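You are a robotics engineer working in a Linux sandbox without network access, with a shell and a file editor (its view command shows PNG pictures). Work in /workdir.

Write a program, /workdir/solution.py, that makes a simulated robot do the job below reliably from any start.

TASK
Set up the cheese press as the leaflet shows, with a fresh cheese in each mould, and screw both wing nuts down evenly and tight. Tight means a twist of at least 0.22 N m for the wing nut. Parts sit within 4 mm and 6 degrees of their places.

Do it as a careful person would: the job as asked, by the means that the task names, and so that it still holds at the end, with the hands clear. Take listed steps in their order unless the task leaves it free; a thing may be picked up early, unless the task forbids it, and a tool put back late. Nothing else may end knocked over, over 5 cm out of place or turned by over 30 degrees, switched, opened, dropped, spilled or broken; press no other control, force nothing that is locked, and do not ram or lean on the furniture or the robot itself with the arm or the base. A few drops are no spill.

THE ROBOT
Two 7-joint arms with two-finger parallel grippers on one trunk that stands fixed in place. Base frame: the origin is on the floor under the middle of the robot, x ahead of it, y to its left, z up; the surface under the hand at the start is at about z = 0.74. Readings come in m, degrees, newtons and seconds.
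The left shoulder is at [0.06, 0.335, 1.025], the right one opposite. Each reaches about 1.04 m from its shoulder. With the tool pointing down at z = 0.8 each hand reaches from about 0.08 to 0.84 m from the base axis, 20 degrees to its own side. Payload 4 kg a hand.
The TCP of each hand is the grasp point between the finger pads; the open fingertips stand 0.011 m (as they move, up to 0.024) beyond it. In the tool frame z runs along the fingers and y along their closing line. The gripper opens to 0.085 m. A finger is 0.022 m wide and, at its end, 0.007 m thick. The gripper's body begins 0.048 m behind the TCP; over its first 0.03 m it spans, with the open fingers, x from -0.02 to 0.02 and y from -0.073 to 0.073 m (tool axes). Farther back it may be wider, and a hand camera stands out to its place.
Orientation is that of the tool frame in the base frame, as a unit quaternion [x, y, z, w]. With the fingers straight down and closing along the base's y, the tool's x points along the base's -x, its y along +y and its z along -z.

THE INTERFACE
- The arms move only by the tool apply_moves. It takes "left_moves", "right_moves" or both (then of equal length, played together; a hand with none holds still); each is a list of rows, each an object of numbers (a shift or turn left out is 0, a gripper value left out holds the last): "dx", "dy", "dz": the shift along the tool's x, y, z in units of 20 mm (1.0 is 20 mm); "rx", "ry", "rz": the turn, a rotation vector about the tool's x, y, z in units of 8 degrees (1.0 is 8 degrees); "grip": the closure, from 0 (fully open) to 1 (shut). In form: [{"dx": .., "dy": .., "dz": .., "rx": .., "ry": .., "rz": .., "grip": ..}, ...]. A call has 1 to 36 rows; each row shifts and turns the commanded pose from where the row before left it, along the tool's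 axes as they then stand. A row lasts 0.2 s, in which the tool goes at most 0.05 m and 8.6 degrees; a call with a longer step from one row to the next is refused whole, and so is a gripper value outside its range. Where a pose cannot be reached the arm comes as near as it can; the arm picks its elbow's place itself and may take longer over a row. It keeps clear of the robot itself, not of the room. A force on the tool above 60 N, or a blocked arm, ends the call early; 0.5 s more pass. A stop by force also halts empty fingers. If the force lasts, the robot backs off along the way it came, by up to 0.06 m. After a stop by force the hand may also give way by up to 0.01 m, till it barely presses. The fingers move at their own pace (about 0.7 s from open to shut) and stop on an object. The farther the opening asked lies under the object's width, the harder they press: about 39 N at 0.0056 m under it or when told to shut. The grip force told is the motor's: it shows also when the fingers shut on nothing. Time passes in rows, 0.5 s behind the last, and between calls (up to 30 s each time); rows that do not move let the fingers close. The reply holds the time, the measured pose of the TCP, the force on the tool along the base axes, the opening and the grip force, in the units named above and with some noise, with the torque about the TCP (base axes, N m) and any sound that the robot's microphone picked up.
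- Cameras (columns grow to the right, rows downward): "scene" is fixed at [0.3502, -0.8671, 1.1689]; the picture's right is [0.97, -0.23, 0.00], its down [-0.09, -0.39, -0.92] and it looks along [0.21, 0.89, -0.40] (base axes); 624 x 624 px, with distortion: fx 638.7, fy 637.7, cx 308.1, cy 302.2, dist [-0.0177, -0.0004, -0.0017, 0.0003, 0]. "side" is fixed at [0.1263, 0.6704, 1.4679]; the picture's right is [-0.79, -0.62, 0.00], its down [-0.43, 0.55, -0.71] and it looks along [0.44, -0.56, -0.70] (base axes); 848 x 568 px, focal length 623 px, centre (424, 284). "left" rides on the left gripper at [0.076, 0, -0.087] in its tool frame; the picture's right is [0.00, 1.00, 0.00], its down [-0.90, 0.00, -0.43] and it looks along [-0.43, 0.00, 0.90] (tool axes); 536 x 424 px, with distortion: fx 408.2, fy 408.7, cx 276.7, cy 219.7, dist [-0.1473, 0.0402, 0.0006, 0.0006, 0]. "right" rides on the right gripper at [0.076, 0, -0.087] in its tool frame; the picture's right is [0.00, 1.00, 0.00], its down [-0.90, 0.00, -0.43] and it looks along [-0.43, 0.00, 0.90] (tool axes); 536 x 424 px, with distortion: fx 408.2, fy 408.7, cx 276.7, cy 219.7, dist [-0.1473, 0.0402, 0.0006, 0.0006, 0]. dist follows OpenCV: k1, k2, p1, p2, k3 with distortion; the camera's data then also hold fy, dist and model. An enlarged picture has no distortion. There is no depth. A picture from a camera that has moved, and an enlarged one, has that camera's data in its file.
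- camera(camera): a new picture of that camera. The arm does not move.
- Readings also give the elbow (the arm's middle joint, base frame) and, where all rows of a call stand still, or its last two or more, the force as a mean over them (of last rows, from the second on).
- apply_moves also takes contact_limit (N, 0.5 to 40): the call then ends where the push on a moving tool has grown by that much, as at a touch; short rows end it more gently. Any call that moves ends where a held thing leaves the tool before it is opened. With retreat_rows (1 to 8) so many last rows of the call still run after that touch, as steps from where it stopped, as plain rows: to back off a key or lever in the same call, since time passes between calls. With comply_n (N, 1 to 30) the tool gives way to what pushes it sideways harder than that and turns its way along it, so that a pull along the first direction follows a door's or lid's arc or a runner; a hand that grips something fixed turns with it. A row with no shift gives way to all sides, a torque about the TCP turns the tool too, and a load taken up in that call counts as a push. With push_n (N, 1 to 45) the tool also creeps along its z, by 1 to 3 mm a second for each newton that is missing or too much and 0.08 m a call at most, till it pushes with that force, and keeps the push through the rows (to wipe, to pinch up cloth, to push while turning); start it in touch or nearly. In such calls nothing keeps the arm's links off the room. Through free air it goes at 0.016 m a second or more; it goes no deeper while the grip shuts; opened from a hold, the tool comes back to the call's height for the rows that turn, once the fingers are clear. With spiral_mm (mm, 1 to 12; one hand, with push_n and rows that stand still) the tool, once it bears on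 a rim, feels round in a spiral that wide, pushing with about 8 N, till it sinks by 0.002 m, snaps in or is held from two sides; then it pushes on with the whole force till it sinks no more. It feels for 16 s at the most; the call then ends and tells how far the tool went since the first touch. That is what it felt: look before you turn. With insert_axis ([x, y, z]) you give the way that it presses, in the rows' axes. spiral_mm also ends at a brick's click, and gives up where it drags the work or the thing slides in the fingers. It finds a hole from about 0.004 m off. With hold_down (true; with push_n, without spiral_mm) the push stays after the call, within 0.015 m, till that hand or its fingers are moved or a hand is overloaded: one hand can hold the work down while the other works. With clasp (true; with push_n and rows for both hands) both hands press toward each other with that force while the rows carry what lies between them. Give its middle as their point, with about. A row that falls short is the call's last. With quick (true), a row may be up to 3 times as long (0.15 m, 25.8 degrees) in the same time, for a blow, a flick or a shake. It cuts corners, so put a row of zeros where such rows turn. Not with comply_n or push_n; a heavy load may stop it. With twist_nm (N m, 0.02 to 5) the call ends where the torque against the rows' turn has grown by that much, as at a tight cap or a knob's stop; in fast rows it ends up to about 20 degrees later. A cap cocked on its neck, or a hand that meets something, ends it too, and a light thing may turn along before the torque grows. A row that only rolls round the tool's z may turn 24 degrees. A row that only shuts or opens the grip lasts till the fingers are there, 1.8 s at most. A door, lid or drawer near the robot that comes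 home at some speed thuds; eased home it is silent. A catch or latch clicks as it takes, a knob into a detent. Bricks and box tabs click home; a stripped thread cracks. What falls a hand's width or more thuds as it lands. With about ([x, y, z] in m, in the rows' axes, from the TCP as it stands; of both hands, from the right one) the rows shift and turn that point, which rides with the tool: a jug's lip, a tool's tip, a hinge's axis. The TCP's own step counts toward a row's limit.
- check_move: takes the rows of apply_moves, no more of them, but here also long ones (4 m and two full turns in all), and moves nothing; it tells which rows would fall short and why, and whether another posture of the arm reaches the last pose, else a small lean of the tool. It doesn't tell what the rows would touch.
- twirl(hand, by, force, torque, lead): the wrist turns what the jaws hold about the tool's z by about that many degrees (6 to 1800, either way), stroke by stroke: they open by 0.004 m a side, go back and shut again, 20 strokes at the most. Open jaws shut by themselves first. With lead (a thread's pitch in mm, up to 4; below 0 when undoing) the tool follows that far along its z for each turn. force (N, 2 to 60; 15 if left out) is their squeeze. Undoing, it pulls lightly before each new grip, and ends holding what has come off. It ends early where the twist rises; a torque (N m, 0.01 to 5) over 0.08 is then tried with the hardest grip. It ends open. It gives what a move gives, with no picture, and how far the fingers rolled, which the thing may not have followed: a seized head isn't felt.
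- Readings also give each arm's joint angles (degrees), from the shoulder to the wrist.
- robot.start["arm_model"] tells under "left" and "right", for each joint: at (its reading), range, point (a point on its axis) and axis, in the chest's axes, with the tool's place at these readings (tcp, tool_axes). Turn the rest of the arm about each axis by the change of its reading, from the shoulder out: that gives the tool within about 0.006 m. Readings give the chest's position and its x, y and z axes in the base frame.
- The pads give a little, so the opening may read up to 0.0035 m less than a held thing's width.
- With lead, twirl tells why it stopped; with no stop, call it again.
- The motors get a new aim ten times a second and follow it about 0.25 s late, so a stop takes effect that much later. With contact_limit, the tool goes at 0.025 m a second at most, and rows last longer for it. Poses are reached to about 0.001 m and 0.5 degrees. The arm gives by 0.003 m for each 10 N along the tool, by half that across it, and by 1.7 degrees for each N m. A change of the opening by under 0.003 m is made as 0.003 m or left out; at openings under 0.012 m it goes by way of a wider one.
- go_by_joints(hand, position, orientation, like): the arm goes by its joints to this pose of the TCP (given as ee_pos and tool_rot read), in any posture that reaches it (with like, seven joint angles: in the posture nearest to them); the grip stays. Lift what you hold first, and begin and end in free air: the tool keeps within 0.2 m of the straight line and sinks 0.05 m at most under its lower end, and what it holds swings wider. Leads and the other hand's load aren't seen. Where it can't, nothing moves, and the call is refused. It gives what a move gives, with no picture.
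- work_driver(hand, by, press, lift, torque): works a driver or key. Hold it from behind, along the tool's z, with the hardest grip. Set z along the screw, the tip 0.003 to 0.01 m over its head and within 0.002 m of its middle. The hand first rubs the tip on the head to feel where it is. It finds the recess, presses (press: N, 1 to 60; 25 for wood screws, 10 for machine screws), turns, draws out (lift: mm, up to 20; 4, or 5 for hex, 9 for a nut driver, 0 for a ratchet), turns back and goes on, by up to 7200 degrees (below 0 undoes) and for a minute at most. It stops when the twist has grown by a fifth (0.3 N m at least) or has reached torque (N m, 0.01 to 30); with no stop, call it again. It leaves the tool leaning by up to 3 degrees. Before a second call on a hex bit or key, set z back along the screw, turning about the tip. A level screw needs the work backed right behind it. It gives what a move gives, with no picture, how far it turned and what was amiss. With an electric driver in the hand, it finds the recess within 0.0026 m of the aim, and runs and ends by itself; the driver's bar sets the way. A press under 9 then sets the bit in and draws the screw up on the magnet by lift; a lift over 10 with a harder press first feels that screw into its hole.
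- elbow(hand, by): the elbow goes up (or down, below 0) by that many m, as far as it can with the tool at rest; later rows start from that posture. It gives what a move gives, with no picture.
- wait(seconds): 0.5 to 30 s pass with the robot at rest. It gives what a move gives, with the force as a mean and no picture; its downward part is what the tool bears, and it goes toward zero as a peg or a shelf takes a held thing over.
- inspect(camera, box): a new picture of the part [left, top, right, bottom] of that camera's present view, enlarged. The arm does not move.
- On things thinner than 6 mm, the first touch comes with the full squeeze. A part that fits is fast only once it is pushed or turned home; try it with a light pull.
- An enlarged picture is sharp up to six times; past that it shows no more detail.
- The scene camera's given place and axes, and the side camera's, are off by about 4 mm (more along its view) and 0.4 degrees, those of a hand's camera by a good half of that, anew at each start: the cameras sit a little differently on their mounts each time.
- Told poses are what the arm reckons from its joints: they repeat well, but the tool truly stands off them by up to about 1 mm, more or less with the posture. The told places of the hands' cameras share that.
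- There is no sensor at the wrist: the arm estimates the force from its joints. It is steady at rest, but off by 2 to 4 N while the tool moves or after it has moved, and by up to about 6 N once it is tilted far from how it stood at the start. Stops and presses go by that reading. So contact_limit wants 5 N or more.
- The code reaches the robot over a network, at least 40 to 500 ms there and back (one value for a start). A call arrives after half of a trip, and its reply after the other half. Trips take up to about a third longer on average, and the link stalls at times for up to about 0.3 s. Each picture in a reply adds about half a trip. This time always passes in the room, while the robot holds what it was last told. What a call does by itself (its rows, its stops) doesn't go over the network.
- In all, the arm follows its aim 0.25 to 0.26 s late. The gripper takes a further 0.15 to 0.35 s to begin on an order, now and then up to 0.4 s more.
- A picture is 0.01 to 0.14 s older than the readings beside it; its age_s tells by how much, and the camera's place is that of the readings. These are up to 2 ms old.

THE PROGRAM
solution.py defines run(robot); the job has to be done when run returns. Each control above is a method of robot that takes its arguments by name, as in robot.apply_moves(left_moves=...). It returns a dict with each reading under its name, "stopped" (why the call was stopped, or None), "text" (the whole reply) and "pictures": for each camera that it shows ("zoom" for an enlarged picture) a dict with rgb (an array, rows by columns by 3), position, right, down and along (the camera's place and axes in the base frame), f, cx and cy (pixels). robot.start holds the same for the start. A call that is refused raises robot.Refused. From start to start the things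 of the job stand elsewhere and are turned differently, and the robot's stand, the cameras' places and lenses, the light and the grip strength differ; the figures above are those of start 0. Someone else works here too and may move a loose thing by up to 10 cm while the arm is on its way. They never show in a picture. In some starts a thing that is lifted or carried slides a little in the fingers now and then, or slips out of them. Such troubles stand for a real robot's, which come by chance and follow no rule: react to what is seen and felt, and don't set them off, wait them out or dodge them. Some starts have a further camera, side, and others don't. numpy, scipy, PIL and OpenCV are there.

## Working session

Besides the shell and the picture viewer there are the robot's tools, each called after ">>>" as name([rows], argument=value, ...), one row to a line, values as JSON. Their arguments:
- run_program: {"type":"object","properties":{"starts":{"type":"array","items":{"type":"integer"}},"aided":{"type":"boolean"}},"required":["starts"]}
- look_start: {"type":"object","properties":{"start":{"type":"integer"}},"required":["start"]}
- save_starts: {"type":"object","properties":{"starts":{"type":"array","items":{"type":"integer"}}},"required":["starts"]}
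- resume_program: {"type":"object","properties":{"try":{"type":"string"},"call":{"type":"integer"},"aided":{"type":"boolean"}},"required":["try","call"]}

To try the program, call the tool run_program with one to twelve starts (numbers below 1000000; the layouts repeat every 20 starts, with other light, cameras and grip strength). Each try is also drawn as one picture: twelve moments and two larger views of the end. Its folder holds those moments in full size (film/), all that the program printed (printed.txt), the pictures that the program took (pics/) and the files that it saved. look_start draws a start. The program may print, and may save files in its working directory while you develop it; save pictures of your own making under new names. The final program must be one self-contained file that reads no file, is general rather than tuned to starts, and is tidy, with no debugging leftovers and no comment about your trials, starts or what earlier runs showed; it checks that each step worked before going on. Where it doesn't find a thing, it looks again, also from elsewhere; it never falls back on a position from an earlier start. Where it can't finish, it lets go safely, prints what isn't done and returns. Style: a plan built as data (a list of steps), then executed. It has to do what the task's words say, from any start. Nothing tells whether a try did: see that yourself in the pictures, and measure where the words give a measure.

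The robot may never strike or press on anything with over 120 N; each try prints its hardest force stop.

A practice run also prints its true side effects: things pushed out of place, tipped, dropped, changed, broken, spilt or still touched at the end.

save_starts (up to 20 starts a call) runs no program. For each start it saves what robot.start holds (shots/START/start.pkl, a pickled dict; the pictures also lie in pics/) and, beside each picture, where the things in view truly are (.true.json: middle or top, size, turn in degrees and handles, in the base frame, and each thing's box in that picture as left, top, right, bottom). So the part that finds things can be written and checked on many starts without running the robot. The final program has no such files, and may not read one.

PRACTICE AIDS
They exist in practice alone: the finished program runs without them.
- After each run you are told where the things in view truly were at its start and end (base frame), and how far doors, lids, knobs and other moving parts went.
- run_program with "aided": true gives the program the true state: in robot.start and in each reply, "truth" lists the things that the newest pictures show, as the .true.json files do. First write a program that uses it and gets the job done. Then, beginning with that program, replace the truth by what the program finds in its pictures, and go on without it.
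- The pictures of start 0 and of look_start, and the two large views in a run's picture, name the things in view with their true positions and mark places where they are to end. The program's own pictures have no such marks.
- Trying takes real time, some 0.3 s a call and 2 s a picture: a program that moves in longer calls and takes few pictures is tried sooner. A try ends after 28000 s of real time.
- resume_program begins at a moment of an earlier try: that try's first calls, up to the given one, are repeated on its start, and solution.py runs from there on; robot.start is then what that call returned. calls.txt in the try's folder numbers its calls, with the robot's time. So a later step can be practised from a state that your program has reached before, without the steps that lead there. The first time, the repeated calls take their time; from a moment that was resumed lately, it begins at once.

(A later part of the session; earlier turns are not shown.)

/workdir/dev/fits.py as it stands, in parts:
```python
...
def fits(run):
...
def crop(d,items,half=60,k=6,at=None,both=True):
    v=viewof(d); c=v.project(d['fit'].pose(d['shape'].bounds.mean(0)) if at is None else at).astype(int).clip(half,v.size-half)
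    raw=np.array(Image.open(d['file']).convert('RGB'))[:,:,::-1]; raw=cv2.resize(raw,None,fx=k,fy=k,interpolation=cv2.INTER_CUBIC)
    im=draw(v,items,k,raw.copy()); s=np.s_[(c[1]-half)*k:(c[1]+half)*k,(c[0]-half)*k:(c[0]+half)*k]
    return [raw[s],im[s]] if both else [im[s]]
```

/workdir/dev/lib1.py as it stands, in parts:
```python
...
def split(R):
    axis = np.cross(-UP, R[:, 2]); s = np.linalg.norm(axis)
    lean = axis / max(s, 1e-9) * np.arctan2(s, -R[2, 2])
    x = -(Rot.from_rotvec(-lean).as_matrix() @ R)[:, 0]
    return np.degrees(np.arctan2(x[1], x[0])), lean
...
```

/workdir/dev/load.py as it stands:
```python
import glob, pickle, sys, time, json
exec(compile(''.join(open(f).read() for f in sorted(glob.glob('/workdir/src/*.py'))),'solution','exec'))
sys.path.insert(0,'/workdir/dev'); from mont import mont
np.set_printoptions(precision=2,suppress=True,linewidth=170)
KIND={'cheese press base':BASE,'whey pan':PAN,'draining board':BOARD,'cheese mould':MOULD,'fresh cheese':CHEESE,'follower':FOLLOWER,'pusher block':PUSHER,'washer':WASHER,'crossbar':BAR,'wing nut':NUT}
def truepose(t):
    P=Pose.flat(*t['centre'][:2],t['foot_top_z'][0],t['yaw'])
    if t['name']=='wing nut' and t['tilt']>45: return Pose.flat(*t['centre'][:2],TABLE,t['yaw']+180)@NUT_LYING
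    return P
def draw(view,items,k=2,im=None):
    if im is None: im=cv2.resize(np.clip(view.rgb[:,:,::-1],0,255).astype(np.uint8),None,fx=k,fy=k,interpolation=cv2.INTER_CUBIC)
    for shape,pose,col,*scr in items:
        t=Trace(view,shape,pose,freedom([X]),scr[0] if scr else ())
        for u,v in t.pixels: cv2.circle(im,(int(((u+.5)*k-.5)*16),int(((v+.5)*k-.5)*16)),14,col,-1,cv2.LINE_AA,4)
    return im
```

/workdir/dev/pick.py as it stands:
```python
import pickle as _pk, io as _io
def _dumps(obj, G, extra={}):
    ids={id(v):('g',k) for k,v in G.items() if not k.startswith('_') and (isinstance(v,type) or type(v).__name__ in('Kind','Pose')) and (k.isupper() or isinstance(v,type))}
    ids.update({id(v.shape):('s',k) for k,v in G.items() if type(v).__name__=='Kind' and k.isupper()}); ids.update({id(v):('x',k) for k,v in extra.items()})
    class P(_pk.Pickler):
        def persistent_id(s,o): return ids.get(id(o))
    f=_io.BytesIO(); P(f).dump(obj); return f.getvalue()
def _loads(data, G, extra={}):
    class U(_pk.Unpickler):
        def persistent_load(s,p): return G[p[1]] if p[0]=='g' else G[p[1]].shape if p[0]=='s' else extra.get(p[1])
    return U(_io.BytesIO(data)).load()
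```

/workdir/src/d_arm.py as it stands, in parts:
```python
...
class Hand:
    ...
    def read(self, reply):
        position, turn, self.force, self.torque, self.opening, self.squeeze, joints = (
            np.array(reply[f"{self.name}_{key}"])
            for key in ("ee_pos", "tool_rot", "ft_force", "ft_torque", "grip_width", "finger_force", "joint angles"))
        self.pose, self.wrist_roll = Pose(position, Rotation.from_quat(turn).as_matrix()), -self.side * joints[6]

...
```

```bash
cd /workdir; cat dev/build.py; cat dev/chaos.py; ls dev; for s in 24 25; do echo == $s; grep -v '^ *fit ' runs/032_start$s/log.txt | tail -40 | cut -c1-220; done
```

```text
import sys, glob, base64, zlib
src=''.join(open(f).read() for f in sorted(glob.glob('/workdir/src/*.py')))
a=dict(x.split('=') for x in sys.argv[1:] if '=' in x)
if 'final' not in sys.argv:
    resume={}
    for item in filter(None,a.get('resume','').split(',')):
        run,call=item.split(':'); line=[l for l in open(f'/workdir/runs/{run}/calls.txt') if l.split()[0]==call][0]
        resume[float(line.split()[1])]=(int(call),base64.b64encode(zlib.compress(open(f'/workdir/runs/{run}/state_{call}.pkl','rb').read())))
    src+='\n'+open('/workdir/dev/pick.py').read()+open('/workdir/dev/footer.py').read()+'_STOP=%s\n_RESUME=%r\n'%(a.get('stop',99),resume)
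    if 'extra' in a: src+=open(a['extra']).read()
compile(src,'s','exec'); open('/workdir/solution.py','w').write(src)

# own deliberate drops, to practise the recovery
import random as _rnd
_P=0.4; _KINDS=None
class _C: rng=None; armed=False; n=0
def _go(s,hand,goal,opening=None):
    if _C.rng is None: _C.rng=_rnd.Random(int(hand.robot.start['left_ee_pos'][0]*1e4)+int(hand.robot.start['pictures']['left']['rgb'].sum())%1000)
    far=norm(level(goal.p-hand.aim.p))>.08
    if hand.load and far and (not _KINDS or hand.load.thing.kind in _KINDS) and getattr(hand.load.thing,'drops',0)<1 and _C.rng.random()<_P:
        hand.load.thing.drops=1; _C.armed=True
    try: _go0(s,hand,goal,opening)
    finally: _C.armed=False
_go0=Pilot.go; Pilot.go=_go
_send0=Hand.send
def _send(s,rows,**k):
    if _C.armed and len(rows)>5:
        _C.armed=False; n=len(rows); i=int(n*_C.rng.uniform(.1,1) if _C.rng.random()<.5 else n*_C.rng.uniform(.5,.9)); i=max(0,min(i-2,n-1))
        rows=rows[:i+5]; rows[i]['grip']=float(1-min(FULL_OPENING,s.load.grip.jaws.width+.02)/FULL_OPENING); _say('DROP',s.load.thing.kind.name,'row',i,'of',n); _D.since-=25
        try: return _send0(s,rows,**k)
        finally: s.resync()
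    return _send0(s,rows,**k)
Hand.send=_send
build.py
c1.py
chaos.py
e1.py
e10.py
e11.py
e12.py
e13.py
e14.py
e15.py
e16.py
e17.py
e2.py
e20.py
e20a.py
e3.py
e4.py
e5.py
e6.py
e7.py
e8.py
e9.py
fits.py
footer.py
g1.py
g2.py
g3.py
lib0.py
lib1.py
load.py
m1.png
m2.png
m3.png
mont.py
mounts.pkl
n2.py
n3.py
ortho.py
p1.py
pick.py
q1.py
q2.py
qs.py
sub.py
t1.py
t2.py
t3.py
t4.py
t5.py
t6.py
t7.py
t8.py
v1.py
v2.py
vis.py
x1.py
x2.py
x3.py
== 24
162 365s    #50 check_hold cheese q 0.52 seen 0.57 doubt 0.48 dist 113 moved (0.9 -0.7 -0.6) (2.8 2.8 0.0) err(2.9 -2.3 1.2) tilt 24.2/155
164 368s  pick cheese left cost 0.3 (354 51 790) yaw 135 lean 0 -> (557 193 851) yaw 150 lean 0 fine
166 371s    #51 locate cheese q 0.61 seen 1.05 doubt 0.14 dist 183 moved (2.5 -3.9 0.0) (0.0 0.0 0.0) err(-0.1 -0.2 1.0) tilt 0.0/180
167 374s    feel off (-0.5 0.1 0.1) rot (0.0 0.4 -0.1) F [ 0.8 -1.6  1.4]
170 378s    held 0.0505 2.4
172 382s    #52 check_hold cheese q 0.67 seen 1.01 doubt 0.32 dist 151 moved (-0.4 0.2 -0.3) (-0.0 -0.1 0.0) err(0.6 -0.4 0.8) tilt 0.3/180
172 382s    #52 check_hold cheese q 0.67 seen 1.01 doubt 0.35 dist 151 moved (-0.5 0.2 -0.4) (-0.0 -0.1 0.0) err(0.5 -0.4 0.7) tilt 0.2/180
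172 382s    #52 locate mould q 0.57 seen 0.58 doubt 0.16 dist 204 moved (0.2 -0.1 0.0) (0.0 0.0 0.0) err(0.4 -0.2 0.0) tilt 0.0/0
173 385s    feel off (-0.2 0.6 -0.1) rot (-0.2 -0.1 0.1) F [-0.8 -1.3  0.2]
174 385s    #53 check_hold cheese q 0.67 seen 1.01 doubt 0.32 dist 152 moved (0.2 -0.1 0.1) (-0.1 -0.2 0.0) err(0.6 0.1 0.8) tilt 0.5/180
174 385s    #53 check_hold cheese q 0.67 seen 1.01 doubt 0.35 dist 152 moved (0.3 -0.2 0.1) (-0.2 -0.3 0.0) err(0.6 0.1 0.8) tilt 0.6/180
175 388s    feel off (-0.0 0.5 -0.0) rot (-0.2 -0.1 0.1) F [-0.1 -0.5  0.8]
176 388s    #54 check_hold cheese q 0.66 seen 0.90 doubt 0.39 dist 151 moved (0.2 -0.1 0.1) (-0.1 -0.1 0.0) err(-0.0 0.2 0.8) tilt 0.7/180
176 388s    #54 check_hold cheese q 0.66 seen 0.90 doubt 0.45 dist 151 moved (0.3 -0.2 0.2) (-0.1 -0.2 0.0) err(0.0 0.2 0.8) tilt 0.8/180
180 392s    #55 examine cheese q 0.68 seen 0.80 doubt 1.07 dist 199 moved (-0.4 0.8 0.3) (0.7 0.6 -0.0) err(-0.4 0.4 1.2) tilt 0.9/180
180 392s    #55 examine cheese q 0.65 seen 0.80 doubt 0.16 dist 199 moved (-0.1 0.3 0.0) (0.0 0.0 0.0) err(-0.2 0.2 1.0) tilt 0.0/180
180 392s    #55 locate cheese q 0.65 seen 0.80 doubt 0.16 dist 199 moved (-0.1 0.3 0.0) (0.0 0.0 0.0) err(-0.2 0.2 1.0) tilt 0.0/180
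180 392s DONE 6 fit the left cheese cpu 108
180 392s  pick follower left cost 0.0 (458 376 779) yaw 180 lean 0 -> (556 101 861) yaw 134 lean 0 fine
182 396s    #56 locate follower q 0.76 seen 0.96 doubt 0.13 dist 183 moved (-1.9 -0.4 0.0) (0.0 0.0 0.0) err(-0.1 -0.0 -0.5) tilt 0.0/0
183 400s    feel off (-0.0 0.2 -0.4) rot (0.0 0.3 -0.1) F [ 0.  -2.1  2.2]
186 404s    held 0.0156 44.8
188 409s    #57 check_hold follower q 0.62 seen 0.66 doubt 0.41 dist 142 moved (-0.0 0.1 -0.2) (-0.2 -0.2 0.0) err(0.4 0.5 -0.8) tilt 0.4/0
188 409s    #57 check_hold follower q 0.63 seen 0.66 doubt 0.47 dist 142 moved (-0.1 0.1 -0.4) (-0.2 -0.2 0.0) err(0.3 0.6 -1.0) tilt 0.5/0
188 409s    #57 locate mould q 0.70 seen 0.56 doubt 0.13 dist 194 moved (-0.4 0.1 0.0) (0.0 0.0 0.0) err(-0.2 0.6 0.0) tilt 0.0/0
189 412s    feel off (-0.4 0.2 0.3) rot (0.3 0.1 -0.0) F [-0.6  0.   2.6]
190 412s    #58 check_hold follower q 0.62 seen 0.64 doubt 0.41 dist 142 moved (0.1 -0.2 0.1) (-0.1 -0.1 -0.0) err(-0.0 -0.1 -1.4) tilt 0.2/0
190 412s    #58 check_hold follower q 0.62 seen 0.64 doubt 0.47 dist 142 moved (0.2 -0.3 0.2) (-0.2 -0.2 -0.0) err(0.0 -0.2 -1.3) tilt 0.2/0
194 416s    #59 examine follower q 0.69 seen 0.87 doubt 0.57 dist 168 moved (0.6 -0.1 0.3) (0.0 0.0 0.0) err(0.0 -0.3 -0.2) tilt 0.0/0
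194 416s    #59 examine follower q 0.69 seen 0.83 doubt 0.13 dist 168 moved (0.5 -0.0 0.0) (0.0 0.0 0.0) err(-0.0 -0.3 -0.5) tilt 0.0/0
194 416s    #59 locate follower q 0.69 seen 0.83 doubt 0.13 dist 168 moved (0.5 -0.0 0.0) (0.0 0.0 0.0) err(-0.0 -0.3 -0.5) tilt 0.0/0
194 416s DONE 7 fit the right follower cpu 109
194 416s  pick follower left cost 0.0 (650 385 779) yaw -150 lean 0 -> (557 193 861) yaw 165 lean 0 fine
196 420s    #60 locate follower q 0.80 seen 0.96 doubt 0.13 dist 182 moved (-1.8 -0.4 0.0) (0.0 0.0 0.0) err(0.5 0.6 -0.5) tilt 0.0/0
197 424s    feel off (0.3 0.2 -0.2) rot (-0.1 -0.0 0.1) F [-1.3  1.   0.9]
200 428s    held 0.016 44.6
200 428s DROP follower row 10 of 16
201 432s TROUBLE Slipped the follower slipped out of the fingers
209 441s  stray follower truly (697 177 756) tilt 0 | err(-1.3 0.4 -11.4) tilt 163.4/0 awry cpu 38
211 476s    #64 examine follower q 0.69 seen 0.48 doubt 1.03 dist 166 moved (-3.0 -0.4 -7.0) (2.1 -13.6 -0.2) err(-0.9 0.5 -18.9) tilt 177.1/0
== 25
251 592s    #74 examine follower q 0.73 seen 0.95 doubt 0.12 dist 173 moved (0.2 1.3 0.0) (0.0 0.0 0.0) err(-1.5 -0.1 -1.5) tilt 0.0/0
251 592s    #74 locate follower q 0.73 seen 0.95 doubt 0.12 dist 173 moved (0.2 1.3 0.0) (0.0 0.0 0.0) err(-1.5 -0.1 -1.5) tilt 0.0/0
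251 592s  pick follower left cost 0.3 (593 352 779) yaw 180 lean 0 -> (559 -77 861) yaw 136 lean 0 fine
253 594s    #75 locate follower q 0.69 seen 0.95 doubt 0.13 dist 179 moved (0.3 -0.1 0.0) (0.0 0.0 0.0) err(-1.2 -0.3 -1.5) tilt 0.0/0
255 603s    feel off (0.2 -0.1 0.7) rot (-0.1 0.0 0.1) F [ 0.9  0.8 -0.5]
258 606s    held 0.0157 37.7
259 612s    stop stopped in row 22 (left hand): the held thing left the tool F [0.2, -0.5, -0.1] Tz 0.07
259 612s TROUBLE Slipped the follower slipped out of the fingers
268 627s  stray follower truly (446 32 756) tilt 0 | err(-0.5 -2.2 -1.5) tilt 0.0/0 cpu 39
271 665s    #79 examine follower q 0.25 seen 0.94 doubt 1.06 dist 179 moved (0.1 -2.1 11.7) (11.3 -12.4 0.0) err(17.5 -68.1 9.6) tilt 16.8/0
271 665s    #79 examine follower q 0.19 seen 0.96 doubt 0.26 dist 179 moved (2.2 -3.7 0.0) (0.0 0.0 0.0) err(22.8 -66.8 -1.5) tilt 0.0/0
271 665s TROUBLE Missing the follower is not where it was
277 674s  stray follower truly (425 93 756) tilt 0 | err(-1.5 -1.5 -1.5) tilt 0.0/0 cpu 13
279 692s    #83 examine follower q 0.84 seen 0.96 doubt 0.54 dist 180 moved (-0.8 1.5 -0.9) (-0.3 0.5 0.0) err(-2.1 0.1 -2.4) tilt 0.6/0
279 692s    #83 examine follower q 0.80 seen 0.96 doubt 0.12 dist 180 moved (-0.2 1.6 0.0) (0.0 0.0 0.0) err(-1.7 0.1 -1.5) tilt 0.0/0
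279 692s    #83 locate follower q 0.80 seen 0.96 doubt 0.12 dist 180 moved (-0.2 1.6 0.0) (0.0 0.0 0.0) err(-1.7 0.1 -1.5) tilt 0.0/0
279 692s  pick follower left cost 0.2 (423 93 779) yaw 150 lean 0 -> (559 -77 861) yaw 136 lean 0 fine
281 695s    #84 locate follower q 0.76 seen 0.96 doubt 0.13 dist 186 moved (-0.2 0.1 0.0) (0.0 0.0 0.0) err(-1.9 0.2 -1.5) tilt 0.0/0
282 699s    feel off (0.4 0.6 -0.4) rot (0.1 -0.1 0.2) F [-1.1 -0.5  1.1]
285 703s    held 0.0157 37.9
287 706s    #85 check_hold follower q 0.29 seen 0.67 doubt 0.54 dist 145 moved (0.2 -0.3 -0.0) (0.0 0.0 0.0) err(-2.2 0.9 8.9) tilt 0.2/1
287 706s    #85 check_hold follower q 0.49 seen 0.67 doubt 0.77 dist 145 moved (0.5 -0.5 -5.9) (3.8 3.9 0.0) err(-0.9 -0.2 3.0) tilt 5.4/1
287 706s    #85 locate mould q 0.68 seen 0.33 doubt 0.24 dist 198 moved (-6.8 0.9 0.0) (0.0 0.0 0.0) err(-1.0 0.0 0.0) tilt 0.0/0
289 711s    stop stopped in row 8 (left hand): CONTACT F [-0.3, -1.0, 1.3] Tz -0.02
289 711s    feel off (0.1 -0.0 4.7) rot (0.2 -0.1 -0.3) F [-0.3 -1.   1.3]
290 711s    #86 check_hold follower q 0.49 seen 0.66 doubt 0.47 dist 150 moved (1.6 -1.2 0.1) (-0.5 -0.5 -0.0) err(1.7 -2.0 2.6) tilt 0.6/1
290 711s    #86 check_hold follower q 0.64 seen 0.69 doubt 0.53 dist 150 moved (-1.1 1.0 -5.0) (-0.7 -0.8 -0.0) err(-1.1 0.3 -2.5) tilt 0.9/1
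294 715s    #87 examine follower q 0.69 seen 0.90 doubt 0.63 dist 181 moved (-1.4 -0.1 -1.6) (0.3 0.6 0.0) err(-1.1 0.9 -2.1) tilt 0.6/0
294 715s    #87 examine follower q 0.61 seen 0.89 doubt 0.15 dist 181 moved (-0.9 -0.5 0.0) (0.0 0.0 0.0) err(-0.7 0.6 -0.5) tilt 0.0/0
294 715s    #87 locate follower q 0.61 seen 0.89 doubt 0.15 dist 181 moved (-0.9 -0.5 0.0) (0.0 0.0 0.0) err(-0.7 0.6 -0.5) tilt 0.0/0
294 715s DONE 7 fit the right follower cpu 244
294 715s  pick follower left cost 0.8 (432 376 781) yaw 90 lean 10 -> (553 14 863) yaw 121 lean 10 fine
296 721s    #88 locate follower q 0.77 seen 0.97 doubt 0.13 dist 181 moved (-0.8 2.9 0.0) (0.0 0.0 0.0) err(-1.8 -0.1 -0.5) tilt 0.0/0
297 725s    feel off (-1.6 -0.6 -0.5) rot (-0.3 0.2 0.1) F [-0.8 -0.7  0.2]
300 729s    held 0.0157 37.1
300 729s DROP follower row 6 of 23
301 732s    SOUND heard thud
301 732s TROUBLE Slipped the follower slipped out of the fingers
309 743s  stray follower truly (423 346 756) tilt 0 | err(0.0 -1.8 -16.0) tilt 171.4/0 awry cpu 33
311 778s    #92 examine follower q 0.76 seen 0.45 doubt 1.08 dist 166 moved (-0.5 2.0 -4.0) (-2.8 9.4 -0.0) err(-2.8 -0.5 -20.2) tilt 178.8/0
```

```bash
cd /workdir; cat dev/footer.py; cat dev/pick.py; cat dev/fits.py; ls runs/032_start24 runs/032_start24/pics | head -30; ls runs/032_start24/pics | tail -6;  cat runs/032_start24/printed.txt
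```

```text
# ================= development footer =================
import sys as _sys, time as _time, traceback as _tb, os as _os
_NAME={BASE:'cheese press base',PAN:'whey pan',BOARD:'draining board',MOULD:'cheese mould',CHEESE:'fresh cheese',FOLLOWER:'follower',PUSHER:'pusher block',WASHER:'washer',BAR:'crossbar',NUT:'wing nut',ROD_END:'cheese press base'}
class _D: since=0; guard=170; n=-1; calls=0; truth=[]; clock=0; log=None; fits=None; pic=None
def _say(*a): print(_D.calls,'%.0fs'%_D.clock,*a,file=_D.log,flush=True)
def _f(v,k=1000,n=1): return '('+' '.join('%.*f'%(n,x*k) for x in np.atleast_1d(v))+')'
class _Robot:
    def __init__(s,r): s.r,s.start,s.Refused=r,r.start,r.Refused
    def __getattr__(s,name):
        def call(**kw):
            _D.calls+=1; _D.since+=1
            if _D.since>_D.guard: _say('GUARD'); print('GUARD'); raise _Stop
            try: r=getattr(s.r,name)(**kw)
            except s.Refused as e: _say('REFUSED',e); raise
            _D.clock=r.get('clock',_D.clock); _D.reply=r
            if 'truth' in r: _D.truth=r['truth']
            if r.get('pictures') and name!='apply_moves': k,p=list(r['pictures'].items())[0]; _D.n+=1; _D.pic=(_D.n,k,{a:b for a,b in p.items() if a!='rgb'})
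            if r.get('stopped'):
                h='left' if 'left_moves' in kw else 'right'; _say('   stop',r['stopped'][:95].replace('the force on the tool changed by as much as was asked','CONTACT').split(';')[0],'F',r[h+'_ft_force'],'Tz',r[h+'_ft_torque'][2])
            for k in r:
                if any(w in k for w in('sound','hear','micro')): _say('   SOUND',k,r[k])
            return r
        return call
def _err(kind,pose):
    T=[t for t in _D.truth if t['name']==_NAME.get(kind)]
    if not T: return '',None
    if kind is ROD_END:
        t=T[0]; c=min((Pose.flat(*t['centre'][:2],TABLE,t['yaw'])(np.array([s*ROD,0,ROD_TOP])) for s in(-1,1)),key=lambda c:norm(c-pose.p)); return 'err'+_f(pose.p-c),t
    c=pose(kind.shape.bounds.mean(0)); t=min(T,key=lambda t:norm(c-t['centre'])); yaw=bearing(pose.R[:,2])+90 if pose.tilt>60 else pose.yaw
    return 'err'+_f(c-t['centre'])+(' dyaw %.1f'%wrap(yaw-t['yaw'],180) if kind.period else '')+' tilt %.1f/%d'%(pose.tilt,t['tilt']),t
_fit=fit
def fit(views,shape,guess,free,screens=()):
    F=_fit(views,shape,guess,free,screens); who=_sys._getframe(1).f_code.co_name; kind=[k for k in _NAME if k.shape is shape]
    if who not in('take_stock','find_stray'):
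        e,t=_err(kind[0],F.pose) if kind else ('',None)
        _say('  ','#%d'%_D.n,who,kind[0].name if kind else 'pads','q %.2f seen %.2f doubt %.2f dist %.0f'%(F.quality,F.seen,F.doubt*1000,norm(views[0].camera.p-guess.p)*1000),'moved',_f(F.pose.p-guess.p),_f(turn_of(F.pose.R@guess.R.T),1),e)
        _pk.dump(_dumps(dict(who=who,pic=_D.pic,camera=views[0].camera,vscreens=views[0].screens,shape=shape,guess=guess,free=free,screens=list(screens),fit=F,truth=t),globals()),_D.fits); _D.fits.flush()
    return F
def _wrap(cls,name,before=None,after=None):
    f=getattr(cls,name)
    def g(s,*a,**k):
        if before: before(s,*a,**k)
        r=f(s,*a,**k)
        if after: after(s,r,*a,**k)
        return r
    setattr(cls,name,g)
def _tool(t): y,l=yaw_and_lean(t.R); return '%s yaw %.0f lean %.0f'%(_f(t.p,1000,0),y,norm(l))
_wrap(Job,'pick_up',lambda s,c:_say(' pick',c.thing.kind.name,c.hand.name,'cost %.1f'%c.cost,_tool(c.pick@c.grip.tool),'->',_tool(resting_pose(c.goal,c.grip.tool.inverse())),'fine' if c.goal.fine else 'table'),lambda s,r,c:_say('   held' if r else '   replan',c.hand.opening,c.hand.squeeze))
_wrap(Hand,'feel',None,lambda s,r,g,*a:_say('   feel off',_f(s.pose.p-g.p),'rot',_f(turn_of(s.pose.R@g.R.T),1),'F',s.force))
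_wrap(Job,'stroke',None,lambda s,r,nut,*a:_say(' stroke y %.0f'%(nut.pose.p[1]*1000),_f(a,1),'z %.2f'%(nut.pose.p[2]*1000),'twist %.2f'%r,_err(NUT,nut.pose)[0]))
_wrap(Job,'recover',lambda s,t:_say('TROUBLE',type(t).__name__,t))
_wrap(Room,'take_stock',None,lambda s,r,views,wanted,*a:_say(' stock',*['%s:%s'%(t.kind.name[:6],_err(t.kind,t.pose)[0][3:].split(')')[0]+')' if t.pose else 'NONE') for t in wanted]))
def _save(job,r,step,*a):
    if step in PLAN:
        i=PLAN.index(step); _D.since=0; _D.guard=250 if i>14 else 170; _say('DONE',i,step.words,'cpu %.0f'%_time.process_time()); open('state_%d.pkl'%_D.calls,'wb').write(_dumps((i+1,job),globals(),{'robot':job.hands[0].robot}))
        if i>=_STOP: raise _Stop
class _Stop(Exception): pass
_wrap(Job,'perform',None,_save)
_run=run
def run(robot):
    global Job,PLAN
    np.set_printoptions(precision=1,suppress=True); _D.log=open('log.txt','w'); _D.fits=open('fits.pkl','wb'); robot=_Robot(robot)
    try:
        if _RESUME and robot.start['clock']>1:
            import zlib,base64; _D.calls,blob=_RESUME[min(_RESUME,key=lambda c:abs(c-robot.start['clock']))]; _D.truth=robot.start.get('truth',[])
            first,job=_loads(zlib.decompress(base64.b64decode(blob)),globals(),{'robot':robot}); setbacks=(Trouble,robot.Refused)
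            for step in PLAN[first:]: job.perform(step,setbacks)
        else: _run(robot)
    except _Stop: pass
    except Exception: _say(_tb.format_exc()); print(_tb.format_exc()[-900:])
_wrap(View,'__init__',lambda s,picture,*a:setattr(s,'picture',picture))
def _stray(s,r,views,thing,*a):
    T=[t for t in _D.truth if t['name']==_NAME.get(thing.kind) and not any(o.kind is thing.kind and o is not thing and norm(o.pose(o.kind.shape.bounds.mean(0))-t['centre'])<.012 for o in s.known())]
    _say(' stray',thing.kind.name,'truly',*['%s tilt %d'%(_f(np.array(t['centre']),1000,0),t['tilt']) for t in T],'|',_err(thing.kind,thing.pose)[0]+' awry'*thing.awry if thing.pose else 'NONE','cpu %.0f'%(_time.process_time()-_D.t0))
    if len(views)<5:
        keep=thing.pose,thing.rest,thing.awry; thing.pose=None; thing.awry=False
        open('stray_%d.pkl'%_D.calls,'wb').write(_dumps((s,thing,[(v.picture,v.camera,v.screens) for v in views],a,T),globals())); thing.pose,thing.rest,thing.awry=keep
_wrap(Room,'find_stray',lambda *a:setattr(_D,'t0',_time.process_time()),_stray)
_wrap(Hand,'settle_on',lambda s,aim,limits:_say('   short:',_D.reply['text'][-300:].replace('\n',' ')) if norm(s.pose.p-aim.p)>.006 and not limits else None)
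import pickle as _pk, io as _io
def _dumps(obj, G, extra={}):
    ids={id(v):('g',k) for k,v in G.items() if not k.startswith('_') and (isinstance(v,type) or type(v).__name__ in('Kind','Pose')) and (k.isupper() or isinstance(v,type))}
    ids.update({id(v.shape):('s',k) for k,v in G.items() if type(v).__name__=='Kind' and k.isupper()}); ids.update({id(v):('x',k) for k,v in extra.items()})
    class P(_pk.Pickler):
        def persistent_id(s,o): return ids.get(id(o))
    f=_io.BytesIO(); P(f).dump(obj); return f.getvalue()
def _loads(data, G, extra={}):
    class U(_pk.Unpickler):
        def persistent_load(s,p): return G[p[1]] if p[0]=='g' else G[p[1]].shape if p[0]=='s' else extra.get(p[1])
    return U(_io.BytesIO(data)).load()
exec(open('/workdir/dev/load.py').read()); exec(open('/workdir/dev/pick.py').read())
from PIL import Image
def fits(run):
    f=open(f'/workdir/runs/{run}/fits.pkl','rb'); out=[]
    files=[x for x in sorted(glob.glob(f'/workdir/runs/{run}/pics/*.png'),key=lambda x:int(x.split('/')[-1].split('_')[0])) if '/000_' not in x]
    metas=[json.load(open(x[:-4]+'.json')) for x in files]
    while True:
        try: d=_loads(pickle.load(f),globals())
        except EOFError: break
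        d['n']=d['pic'][0]; d['run']=run; d['file']=next((x for x,j in zip(files,metas) if list(j['position'])==list(d['pic'][2]['position']) and j['age_s']==d['pic'][2]['age_s'] and list(j['along'])==list(d['pic'][2]['along'])),None)
        k=[k for k in list(KIND.values())+[ROD_END] if k.shape is d['shape']]; d['kind']=k[0] if k else None; out.append(d)
    return out
def viewof(d):
    pic=dict(d['pic'][2],rgb=np.array(Image.open(d['file']).convert('RGB')))
    return View(pic,d['camera'],d['vscreens'])
def crop(d,items,half=60,k=6,at=None,both=True):
    v=viewof(d); c=v.project(d['fit'].pose(d['shape'].bounds.mean(0)) if at is None else at).astype(int).clip(half,v.size-half)
    raw=np.array(Image.open(d['file']).convert('RGB'))[:,:,::-1]; raw=cv2.resize(raw,None,fx=k,fy=k,interpolation=cv2.INTER_CUBIC)
    im=draw(v,items,k,raw.copy()); s=np.s_[(c[1]-half)*k:(c[1]+half)*k,(c[0]-half)*k:(c[0]+half)*k]
    return [raw[s],im[s]] if both else [im[s]]
runs/032_start24:
calls.txt
film
film.png
fits.pkl
log.txt
pics
printed.txt
solution.py
state_101.pkl
state_116.pkl
state_132.pkl
state_180.pkl
state_194.pkl
state_34.pkl
state_52.pkl
state_86.pkl
stray_150.pkl
stray_209.pkl
stray_67.pkl

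runs/032_start24/pics:
000_left.json
000_left.png
000_right.json
000_right.png
000_scene.json
000_scene.png
000_side.json
000_side.png
240_left.json
240_left.png
242_left.json
242_left.png
245_left.json
245_left.png
fit the draining board: the draining board slipped out of the fingers
fit the left cheese: the cheese slipped out of the fingers
fit the left follower: the follower slipped out of the fingers
Giving up: no hand can get at the follower. Not done: fit the left follower; fit the right pusher block; fit the left pusher block; fit the crossbar; fit the right washer; fit the left washer; fit the right wing nut; fit the left wing nut; run the right wing nut down; run the left wing nut down; draw both nuts snug; tighten both nuts; take the hands away
```

```bash
cd /workdir; cat dev/load.py; cat > dev/sv.py <<'E'
# montage of close looks after strays:  sv.py run:N ...
exec(open('/workdir/dev/fits.py').read())
ims=[]
for a in sys.argv[1:]:
    run,n=a.split(':'); F=[d for d in fits(run) if d['n']==int(n)]
    d=F[0]; print(a,d['who'],d['truth'])
    ims.append(np.hstack(crop(d,[(d['shape'],d['fit'].pose)],half=90,k=2)))
while len(ims)%2: ims.append(ims[0]*0)
cv2.imwrite('/workdir/dev/m1.png',np.vstack([np.hstack(ims[i:i+2]) for i in range(0,len(ims),2)]))
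E
python dev/sv.py 032_start24:64 032_start25:92;  for s in 28 36 34 20 21; do echo == $s; grep -A12 -E 'DROP' runs/032_start$s/log.txt | tail -14 | cut -c1-200; done
```

```text
import glob, pickle, sys, time, json
exec(compile(''.join(open(f).read() for f in sorted(glob.glob('/workdir/src/*.py'))),'solution','exec'))
sys.path.insert(0,'/workdir/dev'); from mont import mont
np.set_printoptions(precision=2,suppress=True,linewidth=170)
KIND={'cheese press base':BASE,'whey pan':PAN,'draining board':BOARD,'cheese mould':MOULD,'fresh cheese':CHEESE,'follower':FOLLOWER,'pusher block':PUSHER,'washer':WASHER,'crossbar':BAR,'wing nut':NUT}
def truepose(t):
    P=Pose.flat(*t['centre'][:2],t['foot_top_z'][0],t['yaw'])
    if t['name']=='wing nut' and t['tilt']>45: return Pose.flat(*t['centre'][:2],TABLE,t['yaw']+180)@NUT_LYING
    return P
def draw(view,items,k=2,im=None):
    if im is None: im=cv2.resize(np.clip(view.rgb[:,:,::-1],0,255).astype(np.uint8),None,fx=k,fy=k,interpolation=cv2.INTER_CUBIC)
    for shape,pose,col,*scr in items:
        t=Trace(view,shape,pose,freedom([X]),scr[0] if scr else ())
        for u,v in t.pixels: cv2.circle(im,(int(((u+.5)*k-.5)*16),int(((v+.5)*k-.5)*16)),14,col,-1,cv2.LINE_AA,4)
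    return im
032_start24:64 examine {'name': 'follower', 'centre': [0.697, 0.177, 0.756], 'size': [0.052, 0.052, 0.031], 'yaw': 37.0, 'tilt': 0, 'foot_top_z': [0.74, 0.771]}
== 28
246 689s TROUBLE Slipped the pusher block slipped out of the fingers
254 701s  stray pusher block truly |  awry cpu 19
256 724s    #76 examine pusher block q 0.53 seen 0.46 doubt 1.47 dist 188 moved (-1.1 -6.8 -10.5) (-9.7 -1.0 -4.9) 
256 724s  pick pusher block right cost 0.0 (744 -363 773) yaw 180 lean 0 -> (565 -91 867) yaw -135 lean 0 fine
258 738s    #77 locate pusher block q 0.80 seen 1.06 doubt 0.13 dist 186 moved (1.8 -0.9 0.0) (0.0 0.0 0.0) 
259 742s    feel off (0.1 0.6 0.0) rot (0.0 0.2 0.0) F [-0.2  0.   1.5]
262 747s    held 0.038 26.6
262 747s DROP pusher block row 21 of 24
263 753s TROUBLE Slipped the pusher block slipped out of the fingers
271 765s  stray pusher block truly |  awry cpu 18
273 788s    #81 examine pusher block q 0.54 seen 1.07 doubt 1.19 dist 157 moved (2.6 -1.6 -3.7) (-0.3 -1.5 3.0) 
273 788s  pick pusher block right cost 10.2 (523 -271 781) yaw 121 lean 40 -> (385 -45 773) yaw -135 lean 30 table
275 802s    #82 examine pusher block q 0.34 seen 1.07 doubt 1.64 dist 178 moved (6.7 2.2 -9.2) (-5.6 -3.3 -0.2) 
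275 802s    replan 0.0581 0.1
== 36
262 688s    held 0.0368 19.6
262 688s DROP pusher block row 11 of 18
263 692s    SOUND heard thud
263 692s TROUBLE Slipped the pusher block slipped out of the fingers
271 704s  stray pusher block truly (376 -110 759) tilt 90 | err(-0.3 -1.8 -1.4) tilt 90.9/90 awry cpu 19
273 728s    #78 examine pusher block q 0.84 seen 1.07 doubt 0.77 dist 165 moved (-0.3 0.5 -0.9) (0.4 -0.6 0.2) err(-0.7 -1.2 -2.1) tilt 90.2/90
273 728s  pick pusher block left cost 11.3 (385 -104 769) yaw 35 lean 30 -> (329 151 779) yaw 150 lean 32 table
276 750s    #79 examine pusher block q 0.80 seen 0.54 doubt 1.13 dist 175 moved (0.3 1.0 -0.1) (-0.2 0.2 -0.4) err(-0.3 -0.3 -2.3) tilt 90.4/90
277 755s    feel off (0.2 -0.2 -0.4) rot (0.1 -0.1 0.0) F [1.9 1.5 0.1]
280 760s    held 0.0368 19.6
282 765s    #80 check_hold pusher block q 0.83 seen 0.33 doubt 0.60 dist 121 moved (-0.0 -0.0 0.3) (0.0 0.1 0.0) err(-1.0 1.0 -2.1) tilt 28.2/28
282 765s    #80 check_hold pusher block q 0.84 seen 0.35 doubt 0.83 dist 121 moved (0.2 -0.2 0.4) (0.2 0.4 0.0) err(-0.6 0.8 -1.9) tilt 27.8/28
283 770s    feel off (-0.7 0.1 -0.2) rot (0.1 0.1 -0.2) F [-0.3  1.   1.2]
284 770s    #81 check_hold pusher block q 0.85 seen 0.35 doubt 0.57 dist 121 moved (0.1 0.0 0.2) (0.0 0.0 -0.0) err(-1.6 1.0 -1.5) tilt 28.1/28
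== 34
195 481s  pick pusher block right cost 21.3 (574 -244 763) yaw 74 lean 1 -> (429 -51 773) yaw -150 lean 15 table
197 487s    #60 examine pusher block q 0.49 seen 0.55 doubt 1.79 dist 163 moved (0.4 1.9 -3.9) (0.8 -0.1 0.7) err(-173.2 102.5 -9.2) tilt 103.4/0
--
232 597s DROP pusher block row 12 of 19
233 601s TROUBLE Slipped the pusher block slipped out of the fingers
234 602s    SOUND heard thud
241 613s  stray pusher block truly (269 -492 24) tilt 90 (121 -234 20) tilt 0 | err(308.7 264.2 754.7) tilt 18.4/90 awry cpu 19
243 637s    #77 examine pusher block q 0.39 seen 1.07 doubt 1.19 dist 165 moved (4.5 -4.7 -19.0) (-0.6 -4.0 -1.2) err(312.1 259.7 735.5) tilt 20.8/90
243 637s  pick pusher block right cost 10.1 (579 -234 779) yaw -138 lean 6 -> (433 -47 774) yaw -135 lean 15 table
245 649s    #78 examine pusher block q 0.41 seen 1.01 doubt 1.19 dist 180 moved (-1.1 -6.7 -9.0) (-11.9 -5.8 -4.8) err(309.4 256.4 726.4) tilt 21.8/90
245 649s    replan 0.0584 0.1
245 649s  pick pusher block right cost 11.2 (579 -236 769) yaw -178 lean 8 -> (434 -44 773) yaw -120 lean 30 table
247 664s    #79 examine pusher block q 0.51 seen 0.42 doubt 1.89 dist 180 moved (-2.6 -2.1 -3.8) (-1.9 8.2 -0.6) err(308.9 254.8 723.3) tilt 13.7/90
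247 664s    replan 0.0584 0.0
== 20
--
91 230s DROP mould row 7 of 28
92 233s    SOUND heard thud
92 233s TROUBLE Slipped the mould slipped out of the fingers
100 243s  stray mould truly (688 445 770) tilt 90 | err(-1.8 -0.7 2.4) tilt 90.5/90 awry cpu 26
102 274s    #31 examine mould q 0.81 seen 0.59 doubt 0.40 dist 156 moved (1.6 0.3 -2.1) (0.4 -0.2 0.4) err(-0.4 -0.4 0.5) tilt 90.1/90
102 274s  pick mould left cost 0.1 (456 279 784) yaw 165 lean 0 -> (609 -17 822) yaw 150 lean 0 fine
104 284s    #32 locate mould q 0.71 seen 0.97 doubt 0.10 dist 181 moved (0.3 -0.7 0.0) (0.0 0.0 0.0) err(-0.2 0.0 0.0) tilt 0.0/0
105 287s    feel off (-0.2 -0.2 -0.0) rot (-0.2 -0.1 -0.3) F [-0.8  0.6  2.2]
108 292s    held 0.06 22.3
110 296s    #33 check_hold mould q 0.69 seen 0.87 doubt 0.24 dist 149 moved (-0.0 0.1 -0.1) (-0.0 -0.0 0.0) err(-0.5 -0.5 0.7) tilt 0.2/0
110 296s    #33 check_hold mould q 0.69 seen 0.86 doubt 0.25 dist 149 moved (-0.1 0.1 -0.1) (-0.0 -0.0 0.0) err(-0.5 -0.5 0.7) tilt 0.3/0
110 296s    #33 locate draining board q 0.64 seen 0.52 doubt 0.13 dist 172 moved (-0.2 0.1 0.0) (0.0 0.0 -0.1) err(-0.7 0.3 -0.5) dyaw -0.3 tilt 0.0/0
112 302s    feel off (0.2 -0.2 0.4) rot (-0.1 0.1 0.0) F [-0.5  0.2  3.2]
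== 21
--
246 621s DROP crossbar row 16 of 34
247 627s TROUBLE Slipped the crossbar slipped out of the fingers
256 645s  stray crossbar truly (622 -58 786) tilt 114 | err(-8.1 -4.0 -7.5) dyaw -0.0 tilt 92.0/114 awry cpu 21
259 676s    #77 examine crossbar q 0.53 seen 0.30 doubt 4.12 dist 185 moved (-6.8 -1.7 -11.8) (11.9 1.8 -4.9) err(-15.7 -5.1 -21.1) dyaw -5.7 tilt 102.1/114
259 676s TROUBLE Missing the crossbar is not where it was
265 686s  stray crossbar truly (622 -58 786) tilt 114 | err(21.5 -11.2 -9.0) dyaw -0.9 tilt 97.2/114 awry cpu 11
267 702s    #81 examine crossbar q 0.78 seen 0.31 doubt 2.17 dist 186 moved (-4.6 3.9 5.9) (17.5 -5.7 -3.8) err(16.6 -6.3 -6.1) dyaw -5.3 tilt 115.4/114
267 702s TROUBLE Missing the crossbar is not where it was
273 712s  stray crossbar truly (622 -58 786) tilt 114 | err(29.4 -14.4 -12.2) dyaw -0.9 tilt 96.9/114 awry cpu 11
275 730s    #85 examine crossbar q 0.75 seen 0.32 doubt 2.12 dist 186 moved (0.0 2.6 6.6) (17.6 -6.3 -3.6) err(29.1 -10.8 -8.7) dyaw -4.9 tilt 115.5/114
275 730s TROUBLE Missing the crossbar is not where it was
281 740s  stray crossbar truly (622 -58 786) tilt 114 | err(2.5 -4.4 -6.3) dyaw -0.9 tilt 96.8/114 awry cpu 11
283 758s    #89 examine crossbar q 0.87 seen 0.31 doubt 1.86 dist 186 moved (-1.5 3.1 6.5) (17.6 -6.3 -3.8) err(0.8 -0.2 -2.9) dyaw -5.1 tilt 115.5/114Traceback (most recent call last):
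  File "/workdir/dev/sv.py", line 7, in <module>
    ims.append(np.hstack(crop(d,[(d['shape'],d['fit'].pose)],half=90,k=2)))
                         ~~~~^^^^^^^^^^^^^^^^^^^^^^^^^^^^^^^^^^^^^^^^^^^^
  File "<string>", line 19, in crop
  File "<string>", line 12, in draw
ValueError: not enough values to unpack (expected at least 3, got 2)
```

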